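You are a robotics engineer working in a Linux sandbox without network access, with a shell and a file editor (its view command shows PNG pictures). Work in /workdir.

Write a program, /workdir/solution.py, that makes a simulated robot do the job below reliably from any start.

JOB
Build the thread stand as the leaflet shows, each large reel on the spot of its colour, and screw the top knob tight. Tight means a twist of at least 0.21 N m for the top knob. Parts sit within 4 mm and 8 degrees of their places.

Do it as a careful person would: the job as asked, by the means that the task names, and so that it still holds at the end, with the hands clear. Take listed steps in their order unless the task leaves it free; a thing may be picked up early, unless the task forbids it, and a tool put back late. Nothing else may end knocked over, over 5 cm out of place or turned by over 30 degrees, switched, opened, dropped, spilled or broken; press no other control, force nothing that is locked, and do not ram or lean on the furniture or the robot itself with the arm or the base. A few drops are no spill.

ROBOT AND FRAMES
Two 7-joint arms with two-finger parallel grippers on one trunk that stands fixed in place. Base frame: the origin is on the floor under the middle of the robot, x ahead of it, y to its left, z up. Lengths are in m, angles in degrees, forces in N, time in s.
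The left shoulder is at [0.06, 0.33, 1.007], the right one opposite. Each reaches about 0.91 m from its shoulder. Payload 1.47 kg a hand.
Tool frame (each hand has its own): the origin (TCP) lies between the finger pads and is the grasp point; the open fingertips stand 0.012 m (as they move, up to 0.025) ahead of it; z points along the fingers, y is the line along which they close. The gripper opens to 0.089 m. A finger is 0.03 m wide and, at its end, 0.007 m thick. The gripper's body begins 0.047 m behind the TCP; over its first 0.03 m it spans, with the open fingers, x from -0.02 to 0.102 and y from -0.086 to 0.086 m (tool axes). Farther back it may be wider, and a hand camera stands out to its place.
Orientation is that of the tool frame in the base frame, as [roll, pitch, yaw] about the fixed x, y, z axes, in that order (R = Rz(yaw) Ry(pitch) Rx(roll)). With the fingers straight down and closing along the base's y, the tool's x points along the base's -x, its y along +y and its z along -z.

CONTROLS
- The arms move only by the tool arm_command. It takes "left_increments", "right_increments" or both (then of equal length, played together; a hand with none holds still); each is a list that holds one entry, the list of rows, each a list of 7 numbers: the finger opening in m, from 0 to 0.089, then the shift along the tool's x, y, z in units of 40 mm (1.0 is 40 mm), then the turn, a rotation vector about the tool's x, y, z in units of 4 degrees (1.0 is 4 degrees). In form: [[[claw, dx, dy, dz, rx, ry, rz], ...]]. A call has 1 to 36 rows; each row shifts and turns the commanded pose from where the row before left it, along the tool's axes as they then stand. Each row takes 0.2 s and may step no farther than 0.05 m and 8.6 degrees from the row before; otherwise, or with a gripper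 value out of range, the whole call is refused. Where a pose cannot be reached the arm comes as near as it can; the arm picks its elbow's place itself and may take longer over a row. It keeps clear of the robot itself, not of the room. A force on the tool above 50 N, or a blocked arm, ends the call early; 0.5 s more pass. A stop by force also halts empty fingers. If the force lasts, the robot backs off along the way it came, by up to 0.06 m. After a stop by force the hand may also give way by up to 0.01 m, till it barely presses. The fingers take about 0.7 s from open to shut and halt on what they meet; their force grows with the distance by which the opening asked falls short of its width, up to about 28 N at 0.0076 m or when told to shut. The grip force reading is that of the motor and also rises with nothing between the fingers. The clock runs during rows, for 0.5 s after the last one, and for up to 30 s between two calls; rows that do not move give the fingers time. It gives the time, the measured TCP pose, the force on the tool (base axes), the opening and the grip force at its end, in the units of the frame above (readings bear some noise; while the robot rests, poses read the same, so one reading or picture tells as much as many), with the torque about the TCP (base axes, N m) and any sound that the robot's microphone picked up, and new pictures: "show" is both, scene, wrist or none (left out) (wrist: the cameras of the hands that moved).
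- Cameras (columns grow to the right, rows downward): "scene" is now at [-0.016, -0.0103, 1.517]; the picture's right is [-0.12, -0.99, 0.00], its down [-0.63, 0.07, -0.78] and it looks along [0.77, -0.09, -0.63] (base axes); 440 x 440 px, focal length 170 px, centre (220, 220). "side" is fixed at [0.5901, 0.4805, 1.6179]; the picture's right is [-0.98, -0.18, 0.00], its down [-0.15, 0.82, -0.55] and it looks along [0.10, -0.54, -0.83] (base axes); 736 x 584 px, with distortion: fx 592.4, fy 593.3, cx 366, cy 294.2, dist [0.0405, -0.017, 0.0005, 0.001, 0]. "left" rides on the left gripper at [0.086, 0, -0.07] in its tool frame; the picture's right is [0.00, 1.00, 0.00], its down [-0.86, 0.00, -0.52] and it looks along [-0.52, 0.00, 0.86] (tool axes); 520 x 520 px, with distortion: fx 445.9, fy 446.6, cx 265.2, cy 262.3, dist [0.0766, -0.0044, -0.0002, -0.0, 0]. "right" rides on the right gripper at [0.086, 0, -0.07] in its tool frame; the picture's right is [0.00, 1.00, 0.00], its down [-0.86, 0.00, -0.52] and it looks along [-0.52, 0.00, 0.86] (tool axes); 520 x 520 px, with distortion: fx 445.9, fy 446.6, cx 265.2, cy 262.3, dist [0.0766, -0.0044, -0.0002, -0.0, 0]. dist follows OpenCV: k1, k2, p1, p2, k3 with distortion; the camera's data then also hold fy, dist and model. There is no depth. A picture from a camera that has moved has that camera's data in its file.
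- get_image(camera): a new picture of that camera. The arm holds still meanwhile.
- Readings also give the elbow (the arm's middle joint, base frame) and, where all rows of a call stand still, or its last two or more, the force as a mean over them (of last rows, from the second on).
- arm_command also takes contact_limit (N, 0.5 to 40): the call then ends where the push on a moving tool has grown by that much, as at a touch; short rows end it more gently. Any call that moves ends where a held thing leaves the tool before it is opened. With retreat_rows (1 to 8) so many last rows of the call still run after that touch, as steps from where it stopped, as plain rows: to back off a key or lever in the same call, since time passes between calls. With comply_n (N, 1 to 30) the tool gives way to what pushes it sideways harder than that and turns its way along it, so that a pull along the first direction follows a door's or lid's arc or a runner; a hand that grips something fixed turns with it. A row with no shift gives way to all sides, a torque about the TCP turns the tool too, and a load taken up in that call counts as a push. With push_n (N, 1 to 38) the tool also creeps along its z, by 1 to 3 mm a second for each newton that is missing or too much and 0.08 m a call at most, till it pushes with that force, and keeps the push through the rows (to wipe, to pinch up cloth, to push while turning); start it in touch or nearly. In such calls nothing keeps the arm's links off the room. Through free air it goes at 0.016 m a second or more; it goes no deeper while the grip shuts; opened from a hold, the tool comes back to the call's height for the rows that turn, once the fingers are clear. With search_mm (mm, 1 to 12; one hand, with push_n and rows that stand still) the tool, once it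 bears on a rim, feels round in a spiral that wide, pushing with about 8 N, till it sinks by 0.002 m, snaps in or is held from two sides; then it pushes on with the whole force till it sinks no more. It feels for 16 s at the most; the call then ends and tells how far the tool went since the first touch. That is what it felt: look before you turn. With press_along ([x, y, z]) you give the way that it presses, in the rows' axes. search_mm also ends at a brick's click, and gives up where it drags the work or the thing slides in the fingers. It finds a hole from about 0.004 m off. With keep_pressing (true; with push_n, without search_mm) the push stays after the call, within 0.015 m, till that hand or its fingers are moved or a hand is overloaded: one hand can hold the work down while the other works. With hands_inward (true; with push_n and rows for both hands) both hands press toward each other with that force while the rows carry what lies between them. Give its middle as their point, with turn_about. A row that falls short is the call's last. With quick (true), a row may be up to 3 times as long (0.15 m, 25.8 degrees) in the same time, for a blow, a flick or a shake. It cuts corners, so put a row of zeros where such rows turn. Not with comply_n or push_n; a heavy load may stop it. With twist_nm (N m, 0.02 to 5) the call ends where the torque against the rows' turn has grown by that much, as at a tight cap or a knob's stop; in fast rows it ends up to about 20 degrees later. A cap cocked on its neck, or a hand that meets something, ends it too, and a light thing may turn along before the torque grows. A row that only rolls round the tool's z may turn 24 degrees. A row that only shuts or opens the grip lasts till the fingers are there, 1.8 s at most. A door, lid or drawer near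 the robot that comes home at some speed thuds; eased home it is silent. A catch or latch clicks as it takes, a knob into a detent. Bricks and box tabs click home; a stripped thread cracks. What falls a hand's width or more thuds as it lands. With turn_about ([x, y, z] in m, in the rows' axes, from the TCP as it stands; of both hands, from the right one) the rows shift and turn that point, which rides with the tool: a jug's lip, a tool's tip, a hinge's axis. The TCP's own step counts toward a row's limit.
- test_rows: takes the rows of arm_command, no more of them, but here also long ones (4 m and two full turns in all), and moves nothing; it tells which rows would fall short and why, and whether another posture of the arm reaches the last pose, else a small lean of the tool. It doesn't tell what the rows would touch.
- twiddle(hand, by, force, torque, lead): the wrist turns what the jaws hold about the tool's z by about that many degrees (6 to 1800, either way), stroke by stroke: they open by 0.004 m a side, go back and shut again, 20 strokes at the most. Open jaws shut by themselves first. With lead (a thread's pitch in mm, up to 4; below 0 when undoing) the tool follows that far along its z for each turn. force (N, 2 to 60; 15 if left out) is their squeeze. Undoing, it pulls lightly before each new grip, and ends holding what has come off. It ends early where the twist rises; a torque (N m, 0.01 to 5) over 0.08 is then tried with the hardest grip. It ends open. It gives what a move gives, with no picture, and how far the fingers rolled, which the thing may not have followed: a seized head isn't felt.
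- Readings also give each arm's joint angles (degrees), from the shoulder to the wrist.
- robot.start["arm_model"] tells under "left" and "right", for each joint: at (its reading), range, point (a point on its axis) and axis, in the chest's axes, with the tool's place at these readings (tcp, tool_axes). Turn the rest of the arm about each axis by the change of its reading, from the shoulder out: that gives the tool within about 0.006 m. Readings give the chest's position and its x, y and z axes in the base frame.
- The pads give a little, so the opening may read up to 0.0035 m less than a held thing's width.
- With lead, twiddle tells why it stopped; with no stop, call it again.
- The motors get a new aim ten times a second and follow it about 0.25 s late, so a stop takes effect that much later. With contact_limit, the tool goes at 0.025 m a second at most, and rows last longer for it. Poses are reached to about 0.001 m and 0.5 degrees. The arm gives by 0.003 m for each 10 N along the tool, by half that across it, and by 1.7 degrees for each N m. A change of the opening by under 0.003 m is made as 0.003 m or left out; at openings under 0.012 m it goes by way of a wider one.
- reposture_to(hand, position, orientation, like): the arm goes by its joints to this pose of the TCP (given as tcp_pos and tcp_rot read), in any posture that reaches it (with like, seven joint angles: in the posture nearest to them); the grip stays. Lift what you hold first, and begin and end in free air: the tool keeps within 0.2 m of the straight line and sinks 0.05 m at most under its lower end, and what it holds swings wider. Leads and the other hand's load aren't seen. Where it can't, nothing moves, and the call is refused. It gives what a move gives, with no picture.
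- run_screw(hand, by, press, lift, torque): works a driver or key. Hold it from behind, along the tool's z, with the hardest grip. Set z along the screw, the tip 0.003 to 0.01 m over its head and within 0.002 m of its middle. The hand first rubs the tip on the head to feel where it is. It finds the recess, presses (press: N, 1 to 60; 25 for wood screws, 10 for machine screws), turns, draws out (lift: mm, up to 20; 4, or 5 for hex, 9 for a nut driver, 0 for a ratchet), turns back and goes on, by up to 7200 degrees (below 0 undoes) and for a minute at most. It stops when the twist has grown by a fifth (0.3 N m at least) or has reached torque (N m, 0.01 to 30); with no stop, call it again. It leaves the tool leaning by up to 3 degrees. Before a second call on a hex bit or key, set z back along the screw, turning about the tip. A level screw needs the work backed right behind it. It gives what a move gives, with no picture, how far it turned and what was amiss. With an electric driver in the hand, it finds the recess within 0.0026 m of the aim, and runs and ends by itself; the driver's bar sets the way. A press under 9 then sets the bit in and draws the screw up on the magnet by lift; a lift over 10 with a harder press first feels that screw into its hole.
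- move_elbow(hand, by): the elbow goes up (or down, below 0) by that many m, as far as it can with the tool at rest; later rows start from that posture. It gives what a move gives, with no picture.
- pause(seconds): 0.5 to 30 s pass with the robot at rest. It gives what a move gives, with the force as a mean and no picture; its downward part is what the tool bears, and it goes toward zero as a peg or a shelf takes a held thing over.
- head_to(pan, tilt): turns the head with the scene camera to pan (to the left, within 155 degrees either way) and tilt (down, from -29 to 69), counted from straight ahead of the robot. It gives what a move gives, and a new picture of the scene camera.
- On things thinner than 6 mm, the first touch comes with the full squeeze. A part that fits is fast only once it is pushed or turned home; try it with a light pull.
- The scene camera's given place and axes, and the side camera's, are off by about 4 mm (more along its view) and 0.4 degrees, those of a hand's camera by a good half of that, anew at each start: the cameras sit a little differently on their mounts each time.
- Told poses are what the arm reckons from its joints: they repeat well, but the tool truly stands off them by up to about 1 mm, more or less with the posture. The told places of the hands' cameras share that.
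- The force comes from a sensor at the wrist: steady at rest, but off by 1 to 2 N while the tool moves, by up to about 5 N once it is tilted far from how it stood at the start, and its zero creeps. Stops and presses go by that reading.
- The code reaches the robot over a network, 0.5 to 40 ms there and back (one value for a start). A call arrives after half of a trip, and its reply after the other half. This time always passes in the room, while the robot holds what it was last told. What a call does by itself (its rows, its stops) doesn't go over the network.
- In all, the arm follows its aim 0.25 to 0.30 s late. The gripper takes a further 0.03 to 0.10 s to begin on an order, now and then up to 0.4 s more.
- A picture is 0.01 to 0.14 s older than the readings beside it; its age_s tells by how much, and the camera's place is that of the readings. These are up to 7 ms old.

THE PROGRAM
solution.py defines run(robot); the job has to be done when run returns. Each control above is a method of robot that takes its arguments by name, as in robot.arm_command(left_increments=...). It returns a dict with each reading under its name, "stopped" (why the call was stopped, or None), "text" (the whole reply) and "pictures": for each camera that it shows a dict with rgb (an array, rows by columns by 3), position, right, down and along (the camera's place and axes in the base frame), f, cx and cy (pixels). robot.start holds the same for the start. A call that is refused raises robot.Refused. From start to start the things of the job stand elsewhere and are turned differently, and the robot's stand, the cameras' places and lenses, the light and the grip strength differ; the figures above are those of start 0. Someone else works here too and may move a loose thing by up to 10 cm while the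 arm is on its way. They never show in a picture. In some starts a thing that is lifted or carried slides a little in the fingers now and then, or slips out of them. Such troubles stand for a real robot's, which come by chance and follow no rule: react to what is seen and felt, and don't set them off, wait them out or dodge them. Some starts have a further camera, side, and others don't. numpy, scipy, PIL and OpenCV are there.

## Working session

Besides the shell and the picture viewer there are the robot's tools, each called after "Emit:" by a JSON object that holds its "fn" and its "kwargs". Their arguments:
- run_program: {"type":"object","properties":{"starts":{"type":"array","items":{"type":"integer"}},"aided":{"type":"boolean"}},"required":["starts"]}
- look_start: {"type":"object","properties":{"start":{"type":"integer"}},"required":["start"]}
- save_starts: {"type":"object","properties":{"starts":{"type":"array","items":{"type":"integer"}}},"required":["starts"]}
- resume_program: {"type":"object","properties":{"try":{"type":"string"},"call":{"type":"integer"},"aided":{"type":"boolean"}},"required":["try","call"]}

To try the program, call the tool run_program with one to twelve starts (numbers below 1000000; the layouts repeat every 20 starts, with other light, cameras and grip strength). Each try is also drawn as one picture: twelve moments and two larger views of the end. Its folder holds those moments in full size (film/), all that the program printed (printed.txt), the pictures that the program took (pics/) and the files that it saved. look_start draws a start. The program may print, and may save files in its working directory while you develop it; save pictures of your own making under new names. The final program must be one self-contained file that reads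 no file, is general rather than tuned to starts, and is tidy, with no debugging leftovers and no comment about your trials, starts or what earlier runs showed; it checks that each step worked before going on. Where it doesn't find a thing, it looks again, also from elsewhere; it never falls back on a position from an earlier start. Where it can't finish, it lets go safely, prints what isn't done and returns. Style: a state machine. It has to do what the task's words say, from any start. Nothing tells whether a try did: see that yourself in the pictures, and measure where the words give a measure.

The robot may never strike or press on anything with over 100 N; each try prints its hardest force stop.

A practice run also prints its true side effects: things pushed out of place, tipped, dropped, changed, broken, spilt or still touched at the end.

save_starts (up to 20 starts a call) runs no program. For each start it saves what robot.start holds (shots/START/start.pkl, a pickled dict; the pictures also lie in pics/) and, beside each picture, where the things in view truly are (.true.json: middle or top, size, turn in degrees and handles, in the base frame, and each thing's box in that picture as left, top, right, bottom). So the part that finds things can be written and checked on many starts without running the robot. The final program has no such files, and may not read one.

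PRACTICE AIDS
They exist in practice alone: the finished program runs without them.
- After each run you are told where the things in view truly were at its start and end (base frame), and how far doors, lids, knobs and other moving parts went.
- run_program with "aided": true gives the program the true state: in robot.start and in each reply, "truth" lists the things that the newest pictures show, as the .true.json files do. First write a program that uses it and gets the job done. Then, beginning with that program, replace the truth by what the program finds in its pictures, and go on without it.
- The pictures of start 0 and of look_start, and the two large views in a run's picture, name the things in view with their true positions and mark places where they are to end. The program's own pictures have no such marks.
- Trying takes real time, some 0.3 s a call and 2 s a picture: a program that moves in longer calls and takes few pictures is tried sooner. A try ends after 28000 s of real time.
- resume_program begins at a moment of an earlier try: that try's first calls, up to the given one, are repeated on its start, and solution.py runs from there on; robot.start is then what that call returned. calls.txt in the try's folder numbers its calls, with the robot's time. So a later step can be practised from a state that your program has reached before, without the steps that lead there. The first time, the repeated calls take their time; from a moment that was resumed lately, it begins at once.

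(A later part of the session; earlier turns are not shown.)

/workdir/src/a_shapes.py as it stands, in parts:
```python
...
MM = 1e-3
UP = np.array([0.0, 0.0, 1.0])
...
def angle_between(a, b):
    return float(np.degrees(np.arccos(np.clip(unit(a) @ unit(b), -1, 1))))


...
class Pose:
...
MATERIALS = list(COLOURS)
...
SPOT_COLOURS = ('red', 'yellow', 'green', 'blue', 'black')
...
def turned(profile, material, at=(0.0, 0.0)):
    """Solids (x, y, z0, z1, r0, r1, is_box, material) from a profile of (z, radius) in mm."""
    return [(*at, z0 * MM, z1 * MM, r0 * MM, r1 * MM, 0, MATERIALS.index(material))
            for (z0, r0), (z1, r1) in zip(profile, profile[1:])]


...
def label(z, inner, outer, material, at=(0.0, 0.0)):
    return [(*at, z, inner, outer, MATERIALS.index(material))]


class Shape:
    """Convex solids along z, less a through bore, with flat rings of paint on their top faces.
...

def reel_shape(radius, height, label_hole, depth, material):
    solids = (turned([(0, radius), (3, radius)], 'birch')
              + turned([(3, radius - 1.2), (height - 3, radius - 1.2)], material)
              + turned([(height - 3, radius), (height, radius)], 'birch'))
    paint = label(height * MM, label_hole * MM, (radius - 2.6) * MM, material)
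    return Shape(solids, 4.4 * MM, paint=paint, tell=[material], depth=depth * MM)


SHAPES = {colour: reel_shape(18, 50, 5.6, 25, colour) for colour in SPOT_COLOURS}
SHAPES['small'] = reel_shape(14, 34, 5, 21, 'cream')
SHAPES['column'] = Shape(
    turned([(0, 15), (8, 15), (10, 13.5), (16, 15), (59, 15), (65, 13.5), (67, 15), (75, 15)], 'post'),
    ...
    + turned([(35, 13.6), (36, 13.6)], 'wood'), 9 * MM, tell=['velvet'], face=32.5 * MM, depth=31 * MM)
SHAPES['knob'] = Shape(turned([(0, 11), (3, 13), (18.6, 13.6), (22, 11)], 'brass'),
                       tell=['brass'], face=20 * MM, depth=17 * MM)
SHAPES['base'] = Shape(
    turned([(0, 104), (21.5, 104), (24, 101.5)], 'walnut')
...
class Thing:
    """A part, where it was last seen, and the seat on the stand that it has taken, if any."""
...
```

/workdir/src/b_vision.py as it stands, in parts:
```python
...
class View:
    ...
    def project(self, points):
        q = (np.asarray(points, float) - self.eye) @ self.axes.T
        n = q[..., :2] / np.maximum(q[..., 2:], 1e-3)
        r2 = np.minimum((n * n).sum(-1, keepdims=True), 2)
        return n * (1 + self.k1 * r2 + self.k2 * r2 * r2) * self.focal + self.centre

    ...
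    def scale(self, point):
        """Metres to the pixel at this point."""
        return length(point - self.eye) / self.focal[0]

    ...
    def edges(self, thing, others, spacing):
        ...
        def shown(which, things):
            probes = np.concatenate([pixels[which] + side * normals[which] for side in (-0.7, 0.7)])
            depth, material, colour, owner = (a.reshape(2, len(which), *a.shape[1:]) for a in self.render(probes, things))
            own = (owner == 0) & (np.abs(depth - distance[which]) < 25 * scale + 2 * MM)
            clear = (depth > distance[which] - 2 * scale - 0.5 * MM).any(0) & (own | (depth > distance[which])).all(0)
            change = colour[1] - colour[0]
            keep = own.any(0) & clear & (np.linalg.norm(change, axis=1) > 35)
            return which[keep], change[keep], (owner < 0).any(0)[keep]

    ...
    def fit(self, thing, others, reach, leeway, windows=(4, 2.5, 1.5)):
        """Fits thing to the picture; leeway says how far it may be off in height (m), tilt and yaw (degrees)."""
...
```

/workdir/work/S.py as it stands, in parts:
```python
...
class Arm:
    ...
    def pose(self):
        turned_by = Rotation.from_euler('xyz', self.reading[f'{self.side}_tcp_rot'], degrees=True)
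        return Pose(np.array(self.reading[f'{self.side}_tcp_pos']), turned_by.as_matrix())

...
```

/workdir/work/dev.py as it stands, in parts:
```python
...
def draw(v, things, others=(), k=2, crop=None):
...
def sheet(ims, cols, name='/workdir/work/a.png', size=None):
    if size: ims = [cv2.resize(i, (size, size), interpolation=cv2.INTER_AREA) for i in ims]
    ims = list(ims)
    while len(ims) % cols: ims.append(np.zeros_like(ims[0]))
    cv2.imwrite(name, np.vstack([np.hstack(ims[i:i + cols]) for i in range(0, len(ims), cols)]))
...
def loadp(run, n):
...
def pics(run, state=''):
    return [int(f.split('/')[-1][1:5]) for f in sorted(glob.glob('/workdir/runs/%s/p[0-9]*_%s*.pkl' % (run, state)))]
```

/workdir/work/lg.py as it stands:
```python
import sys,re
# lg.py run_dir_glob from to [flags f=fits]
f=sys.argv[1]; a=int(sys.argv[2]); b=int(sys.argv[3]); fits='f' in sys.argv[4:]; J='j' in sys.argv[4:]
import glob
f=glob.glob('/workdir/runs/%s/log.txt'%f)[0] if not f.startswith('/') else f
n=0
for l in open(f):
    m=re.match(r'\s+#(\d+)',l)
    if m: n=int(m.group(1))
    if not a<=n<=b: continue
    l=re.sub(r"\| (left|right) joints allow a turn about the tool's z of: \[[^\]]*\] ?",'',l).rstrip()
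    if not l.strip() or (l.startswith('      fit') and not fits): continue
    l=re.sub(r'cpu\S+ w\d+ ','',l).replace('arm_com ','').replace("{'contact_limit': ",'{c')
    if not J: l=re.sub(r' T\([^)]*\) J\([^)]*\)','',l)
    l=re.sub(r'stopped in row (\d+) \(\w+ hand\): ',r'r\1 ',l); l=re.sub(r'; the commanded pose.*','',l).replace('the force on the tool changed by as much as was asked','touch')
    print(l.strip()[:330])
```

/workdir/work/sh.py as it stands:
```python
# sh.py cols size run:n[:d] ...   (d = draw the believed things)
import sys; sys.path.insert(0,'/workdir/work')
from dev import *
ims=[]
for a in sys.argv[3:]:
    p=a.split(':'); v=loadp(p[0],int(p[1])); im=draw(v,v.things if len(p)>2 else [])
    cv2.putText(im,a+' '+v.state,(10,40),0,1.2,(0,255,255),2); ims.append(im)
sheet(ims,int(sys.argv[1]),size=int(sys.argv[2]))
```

View /workdir/work/a.png

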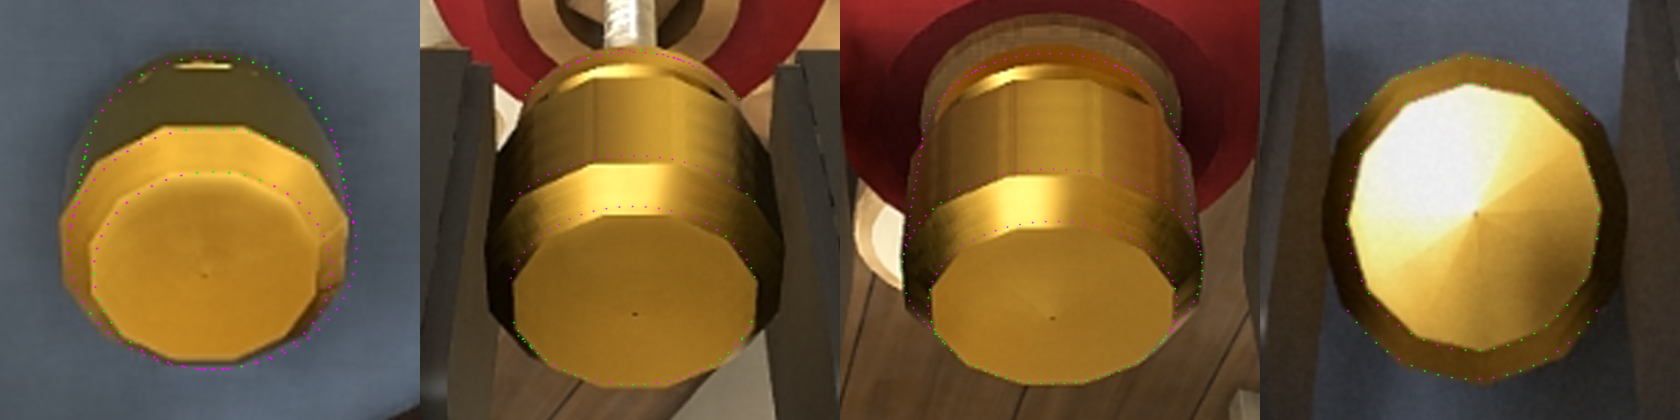

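```bash
cd /workdir; python3 - <<'EOF'
p='src/a_shapes.py'; s=open(p).read()
s=s.replace('''def reel_shape(radius, height, label_hole, depth, material):
    solids = (turned([(0, radius), (3, radius)], 'birch')
              + turned([(3, radius - 1.2), (height - 3, radius - 1.2)], material)
              + turned([(height - 3, radius), (height, radius)], 'birch'))
    paint = label(height * MM, label_hole * MM, (radius - 2.6) * MM, material)
    return Shape(solids, 4.4 * MM, paint=paint, tell=[material], depth=depth * MM)


SHAPES = {colour: reel_shape(18, 50, 5.6, 25, colour) for colour in SPOT_COLOURS}
SHAPES['small'] = reel_shape(14, 34, 5, 21, 'cream')
''','''def reel_shape(radius, height, bore, depth, material):
    solids = (turned([(0, radius), (3, radius)], 'birch')
              + turned([(3, radius - 1.2), (height - 3, radius - 1.2)], material)
              + turned([(height - 3, radius), (height, radius - 0.2)], 'birch'))
    paint = (label(height * MM, (bore + 1.15) * MM, (radius - 2.4) * MM, material)
             + label(height * MM, 0, (bore + 0.4) * MM, 'walnut'))
    return Shape(solids, bore * MM, paint=paint, tell=[material], depth=depth * MM)


SHAPES = {colour: reel_shape(18, 50, 4.4, 25, colour) for colour in SPOT_COLOURS}
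SHAPES['small'] = reel_shape(14, 34, 3.9, 21, 'cream')
''')
open(p,'w').write(s)
p='src/b_vision.py'; s=open(p).read()
s=s.replace("""            return which[keep], change[keep], (owner < 0).any(0)[keep]""","""            return which[keep], change[keep], ((owner < 0) | (material == MATERIALS.index('brass'))).any(0)[keep]""")
open(p,'w').write(s)
EOF
cat > work/t12.py <<'EOF'
import sys; sys.path.insert(0,'/workdir/work')
from dev import *
V=[]
for s in (0,10,11,13,15):
    run='008_start%d'%s; c=0
    for n in pics(run,'align'):
        v=loadp(run,n)
        if v.held.kind=='knob' and (c<3 or s==15): V.append((v,v.held)); c+=1
v=loadp('008_start15',351); k=[t for t in v.things if t.kind=='knob'][0]; k.pose=Pose(np.array([.6609,-.0688,.7485+.173])); V+=[(v,k)]*2
v=loadp('008_start15',324); V+=[(v,[t for t in v.things if t.kind=='knob'][0])]*2
print(len(V),[round(v.held.tilt if v.held else -1) for v,k in V],[round(angle_between(-v.tool.axis,UP)) for v,k in V])
def build(p):
    SHAPES['knob']=Shape(turned([(0,p[0]),(p[1],p[0])],'brass')+turned([(p[1],p[2]),(p[3],p[4]),(p[5],p[4]),(p[6],p[7])],'brass'),tell=['brass'],face=20*MM,depth=17*MM,height=22*MM,grip=27.5*MM)
def score(p):
    build(p); fs=[v.fit(k,[t for t in v.things if t is not k],2*MM,(1*MM,.3,4)) for v,k in V]
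    return np.mean([f.score for f in fs])+sum(f.evidence for f in fs)/3000,fs
p=np.array([12.5,2,11,5.5,13.75,18.7,21.5,10.7]); best,_=score(p)
for st in (.8,.4,.2):
    for i in range(8):
        for d in (st,-st):
            while True:
                q=p.copy(); q[i]+=d
                if q[6]>22.1 or q[1]<.5 or q[3]<q[1]+.5: break
                sc,_=score(q)
                if sc>best+1e-4: best,p=sc,q
                else: break
    print(st,p,best)
sc,fs=score(p); print([round(f.score,2) for f in fs]); print([tuple(np.round((f.pose.p-k.pose.p)*1e3,1)) for f,(v,k) in zip(fs,V)][-8:])
sheet([draw(v,[Thing('knob',f.pose)],[t for t in v.things if t is not k],k=5,crop=(v.project(k.middle),int(.021/v.scale(k.middle)))) for (v,k),f in list(zip(V,fs))[-9::2][-4:]],4,size=400)
EOF
time python3 work/t12.py | sed 's/np.float64//g'
```

```text
17 [0, 0, 0, 0, 0, 0, 0, 0, 0, 0, 0, 0, 0, -1, -1, -1, -1] [47, 20, 20, 47, 20, 35, 20, 35, 35, 47, 35, 0, 3, 4, 4, 0, 0]
0.8 [10.1   2.8  11.8   5.5  13.75 17.9  21.5  10.7 ] 1.0877441157128351
0.4 [ 9.7   2.8  11.8   5.5  13.75 18.3  21.5  10.7 ] 1.102091285118615
0.2 [ 9.7   2.4  11.6   5.7  13.75 18.3  21.5  10.9 ] 1.1151060872925438
[0.98, 0.77, 0.83, 0.94, 0.81, 0.83, 0.86, 0.87, 0.91, 0.91, 0.83, 0.81, 0.83, 0.7, 0.7, 0.74, 0.74]
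[((0.3), (-0.1), (-0.0)), ((-0.3), (0.0), (-0.5)), ((-1.5), (-1.0), (-0.5)), ((-1.0), (-0.5), (-0.3)), ((0.2), (-0.0), (0.8)), ((0.2), (-0.0), (0.8)), ((-0.8), (0.0), (-0.5)), ((-0.8), (0.0), (-0.5))]
real	0m18.244s
user	0m17.795s
sys	0m0.300s
```

View /workdir/work/a.png

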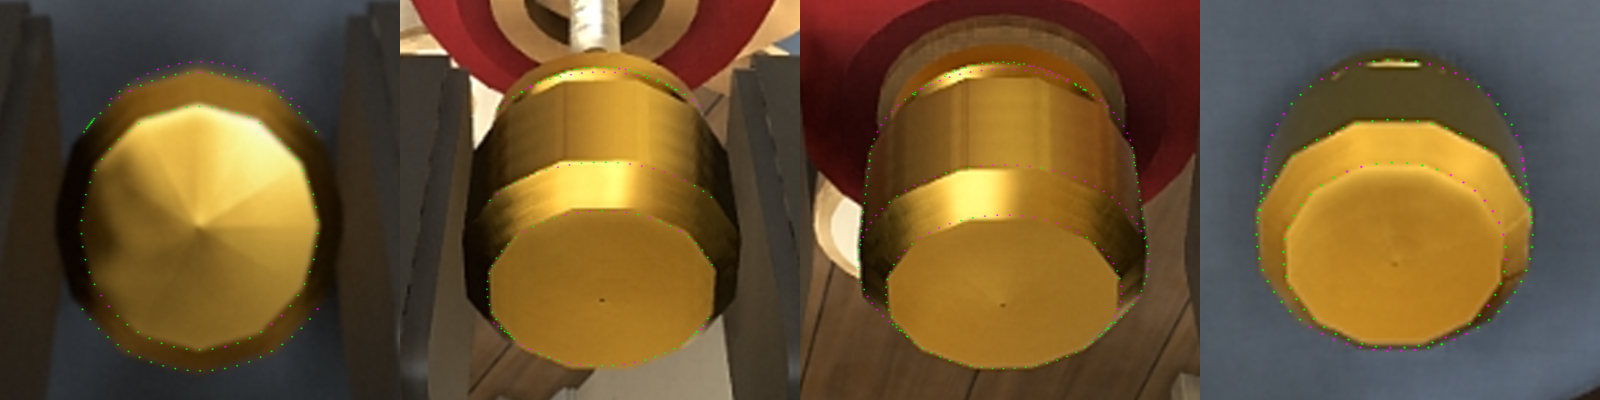

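```bash
cd /workdir; python3 - <<'EOF'
p='src/a_shapes.py'; s=open(p).read()
s=s.replace('''SHAPES['knob'] = Shape(turned([(0, 11), (3, 13), (18.6, 13.6), (22, 11)], 'brass'),
                       tell=['brass'], face=20 * MM, depth=17 * MM)''','''SHAPES['knob'] = Shape(
    turned([(0, 12.2), (2, 12.2)], 'brass') + turned([(2, 11.5), (5.7, 13.7), (18.3, 13.7), (21.5, 10.9)], 'brass'),
    tell=['brass'], face=20 * MM, depth=16 * MM)''')
open(p,'w').write(s)
EOF
cat > work/t13.py <<'EOF'
import sys; sys.path.insert(0,'/workdir/work')
from dev import *
# held-part fits against the prediction, per kind
R={}
for run in sorted(g.split('/')[-1] for g in glob.glob('/workdir/runs/%s_start*'%sys.argv[1])):
    last=None
    for n in pics(run):
        v=loadp(run,n) if glob.glob('/workdir/runs/%s/p%04d_align*'%(run,n)) else None
        if v and last is None:
            k=v.held; f=v.fit(k,[t for t in v.things if t is not k],3*MM,(3*MM,2,4))
            d=(f.pose.p-k.pose.p)*1e3; h=v.tool.R[:,1]; a=np.cross(UP,h); ax=f.pose.axis-k.pose.axis
            R.setdefault(k.kind if k.kind not in SPOT_COLOURS else 'reel',[]).append((f.score,d@a,d@h,d[2],np.degrees(ax@a),np.degrees(ax@h),run,n))
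        last=v
for k,L in R.items():
    A=np.array([l[:6] for l in L]); print(k,len(L),'score/ahead/aside/z/pitch/roll mean',np.round(A.mean(0),2),'sd',np.round(A.std(0),2))
    for l in L:
        if l[0]<.72 or abs(l[1])>1.8 or abs(l[2])>1.8 or abs(l[3])>3 or abs(l[4])>2 or abs(l[5])>2: print('    ',np.round(l[:6],2),l[6:])
EOF
python3 work/t13.py 008; n=$(grep -B8 "SETBACK the stand is not" runs/008_start13/log.txt | grep -oE "#[0-9]+ pic" | tr -dc 0-9); grep -B8 "SETBACK the stand is not" runs/008_start13/log.txt | cut -c1-150; python3 work/sh.py 1 600 008_start13:$n:d
```

```text
reel 7 score/ahead/aside/z/pitch/roll mean [ 0.92  0.04  0.01 -0.54 -0.28 -0.  ] sd [0.03 0.4  0.33 0.41 0.49 0.35]
column 8 score/ahead/aside/z/pitch/roll mean [ 0.83  0.14 -0.04  0.15  0.12  0.05] sd [0.22 0.64 0.2  0.34 0.13 0.12]
     [ 0.26  1.75  0.03 -0.11 -0.14  0.06] ('008_start13', 108)
tier 7 score/ahead/aside/z/pitch/roll mean [ 0.87  0.15  0.03 -0.13  0.08  0.02] sd [0.01 0.2  0.25 0.82 0.12 0.06]
small 7 score/ahead/aside/z/pitch/roll mean [ 0.79  0.2   0.01 -0.31  0.23 -0.08] sd [0.02 0.27 0.29 0.5  0.24 0.19]
cushion 9 score/ahead/aside/z/pitch/roll mean [ 0.81  0.33 -0.14 -1.19  0.29  0.09] sd [0.25 1.06 0.26 1.   0.8  0.31]
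     [ 0.4  -0.74 -0.42 -3.91  2.46 -0.14] ('008_start12', 144)
     [ 0.28  3.05  0.24 -0.31  0.44 -0.54] ('008_start9', 136)
knob 27 score/ahead/aside/z/pitch/roll mean [ 0.79 -0.27  0.15 -0.17  0.02 -0.01] sd [0.09 0.55 0.17 0.58 0.57 0.29]
     [ 0.7  -1.34  0.43 -0.59  0.85 -0.45] ('008_start0', 247)
     [ 0.67 -1.51  0.51 -0.84  0.69 -0.91] ('008_start0', 293)
     [ 0.68  0.29 -0.02  0.64 -0.96  0.04] ('008_start0', 331)
     [ 0.67  0.32  0.38  0.78 -0.66 -0.58] ('008_start0', 413)
     [ 0.7   0.73  0.29  0.52 -1.14  0.15] ('008_start0', 428)
     [ 0.64 -1.06 -0.07 -0.36  0.66  0.4 ] ('008_start0', 442)
      fit column(650.6,-55.3,949.3;t14.8 y15) -> (647.7,-58.0,948.1;t14.8 y15) s0.14 n23 v1.00
      fit column(650.6,-55.3,943.3;t14.8 y15) -> (656.1,-54.9,943.5;t13.5 y15) s0.19 n35 v0.98
      fit column(650.6,-55.3,937.3;t14.8 y15) -> (655.7,-56.6,937.0;t14.8 y15) s0.20 n36 v1.00
      fit column(683.2,-46.7,949.4;t15.2 y15) -> (680.3,-44.6,949.0;t15.5 y15) s0.11 n20 v1.00
      fit column(683.2,-46.7,943.4;t15.2 y15) -> (685.0,-47.0,937.7;t15.6 y15) s0.38 n59 v1.00
      fit column(683.2,-46.7,937.4;t15.2 y15) -> (682.9,-45.0,936.6;t14.4 y15) s0.44 n69 v1.00
      fit base(666.2,-47.2,748.8;t0.0 y-1) -> (665.3,-47.2,749.6;t0.0 y-1) s0.40 n72 v0.47
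      fit stud(667.1,-50.6,748.8;t0.0 y-1) -> (668.1,-51.2,748.8;t0.0 y-1) s0.33 n8 v1.00
   SETBACK the stand is not where it wasTraceback (most recent call last):
  File "/workdir/work/sh.py", line 6, in <module>
    p=a.split(':'); v=loadp(p[0],int(p[1])); im=draw(v,v.things if len(p)>2 else [])
                                 ~~~^^^^^^
ValueError: invalid literal for int() with base 10: ''
```

View /workdir/work/a.png

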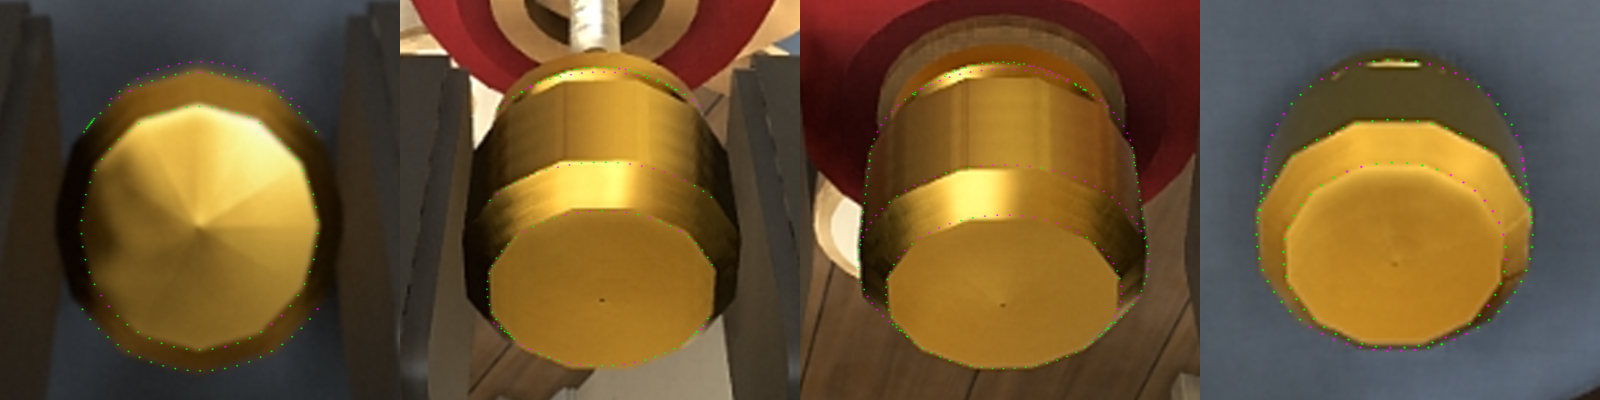

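```bash
cd /workdir; python3 work/sh.py 3 500 008_start13:108:d 008_start12:144:d 008_start9:136:d; python3 work/lg.py 008_start13 100 116 j | cut -c1-200; python3 work/lg.py 008_start13 108 116 f | grep "fit column" | awk '{print $4,$5,$6}' | sort -k2 | tail -5
```

```text
#100 t172 r n2  -> p(757.4,-368.4,867.0) r(-179.9,-47.1,0.1) gap42.4 F(0.2,0.6,-0.7) T(-0.08,-0.09,-0.11) J(-12,35,12,111,13,-13,-19)
#101 pic right cpu0.0
== grasp t172 right column(764.4,-369.7,749.2;t0.1 y0) pitch47 -> column column(667.1,-50.6,772.8;t0.0 y-1)
#102 t173 r n2  -> p(757.3,-369.5,867.0) r(-179.9,-47.1,0.1) gap42.4 F(-0.2,0.0,-0.5) T(-0.04,-0.11,-0.05) J(-12,35,12,111,13,-13,-19)
#103 t175 r n9 {c4} -> p(757.2,-370.2,821.4) r(-179.9,-47.1,0.1) gap42.4 F(-0.2,0.3,-0.7) T(-0.06,-0.14,-0.10) J(-13,41,13,110,11,-18,-19)
#104 t177 r n2  -> p(757.2,-370.1,821.1) r(-179.9,-47.1,-0.3) gap29.9 F(-0.3,0.4,-0.7) T(-0.06,-0.14,-0.10) J(-13,41,13,110,12,-18,-19)
== carry t177 right column(764.4,-370.0,749.2;t0.1 y0) pitch47 -> column column(667.1,-50.6,772.8;t0.0 y-1)
#106 t183 r n28  -> p(663.5,-58.3,1020.2) r(178.5,-47.2,15.6) gap30.4 F(1.8,-5.9,0.4) T(-0.61,-0.31,-0.15) J(74,19,-50,115,13,7,4)
#107 t184 r n2  -> p(659.8,-53.1,1019.0) r(-179.8,-47.3,14.7) gap30.4 F(2.1,-5.9,0.9) T(-0.56,-0.35,-0.17) J(73,18,-49,116,14,6,3)
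== align t184 right column(666.9,-51.0,947.1;t0.3 y15) pitch47 -> column column(667.1,-50.6,772.8;t0.0 y-1)
#108 pic right cpu0.0
SETBACK the stand is not where it was
== recover t184 right column(675.0,-49.8,932.0;t7.4 y15) pitch47 -> column column(667.1,-50.6,772.8;t0.0 y-1)
#109 t186 l n2  -> p(450.2,449.4,1101.8) r(-179.9,-31.2,-0.1) gap59.5 F(0.1,0.6,0.4) T(-0.07,0.04,-0.05) J(-134,59,136,135,-46,64,18)
== carry t186 right column(675.0,-49.8,932.0;t7.4 y15) pitch40 ->  column(830.5,-51.5,748.8;t0.0 y0)
#111 t190 r n19  -> p(821.3,-41.6,846.8) r(-178.6,-39.9,14.6) gap29.6 F(-0.4,0.6,-0.9) T(-0.10,-0.12,-0.11) J(34,59,-20,67,29,17,-10)
#112 t191 r n2  -> p(826.1,-51.2,849.4) r(179.9,-39.9,15.2) gap29.6 F(-0.5,0.5,-0.8) T(-0.07,-0.13,-0.12) J(34,60,-21,67,28,18,-9)
== align t191 right column(830.4,-51.1,761.2;t1.0 y15) pitch40 ->  column(830.5,-51.5,748.8;t0.0 y0)
#113 pic right cpu0.0
#114 t192 r n3  -> p(829.6,-51.5,848.6) r(-179.8,-31.8,14.9) gap29.6 F(-0.5,0.5,-1.0) T(-0.08,-0.15,-0.09) J(32,64,-23,54,25,34,-5)
#115 pic right cpu0.0
== lower t192 right column(830.5,-51.8,760.4;t0.6 y15) pitch40 ->  column(830.5,-51.5,748.8;t0.0 y0)
#116 t194 r n4 {c4} -> p(830.1,-51.0,837.5) r(-179.8,-31.8,14.9) gap29.6 F(-0.2,0.6,-0.2) T(-0.09,-0.11,-0.08) J(32,65,-22,53,25,33,-5) STOP r4 touch
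== release t194 right column(831.0,-51.3,749.3;t0.6 y15) pitch40 ->  column(830.5,-51.5,748.8;t0.0 y0)
-> (839.3,-48.7,762.3;t8.4 y15)
-> (840.4,-48.5,749.1;t6.9 y15)
-> (843.3,-49.7,763.8;t11.3 y15)
-> (845.8,-47.7,766.0;t13.2 y15)
-> (846.2,-48.2,751.4;t14.5 y15)
```

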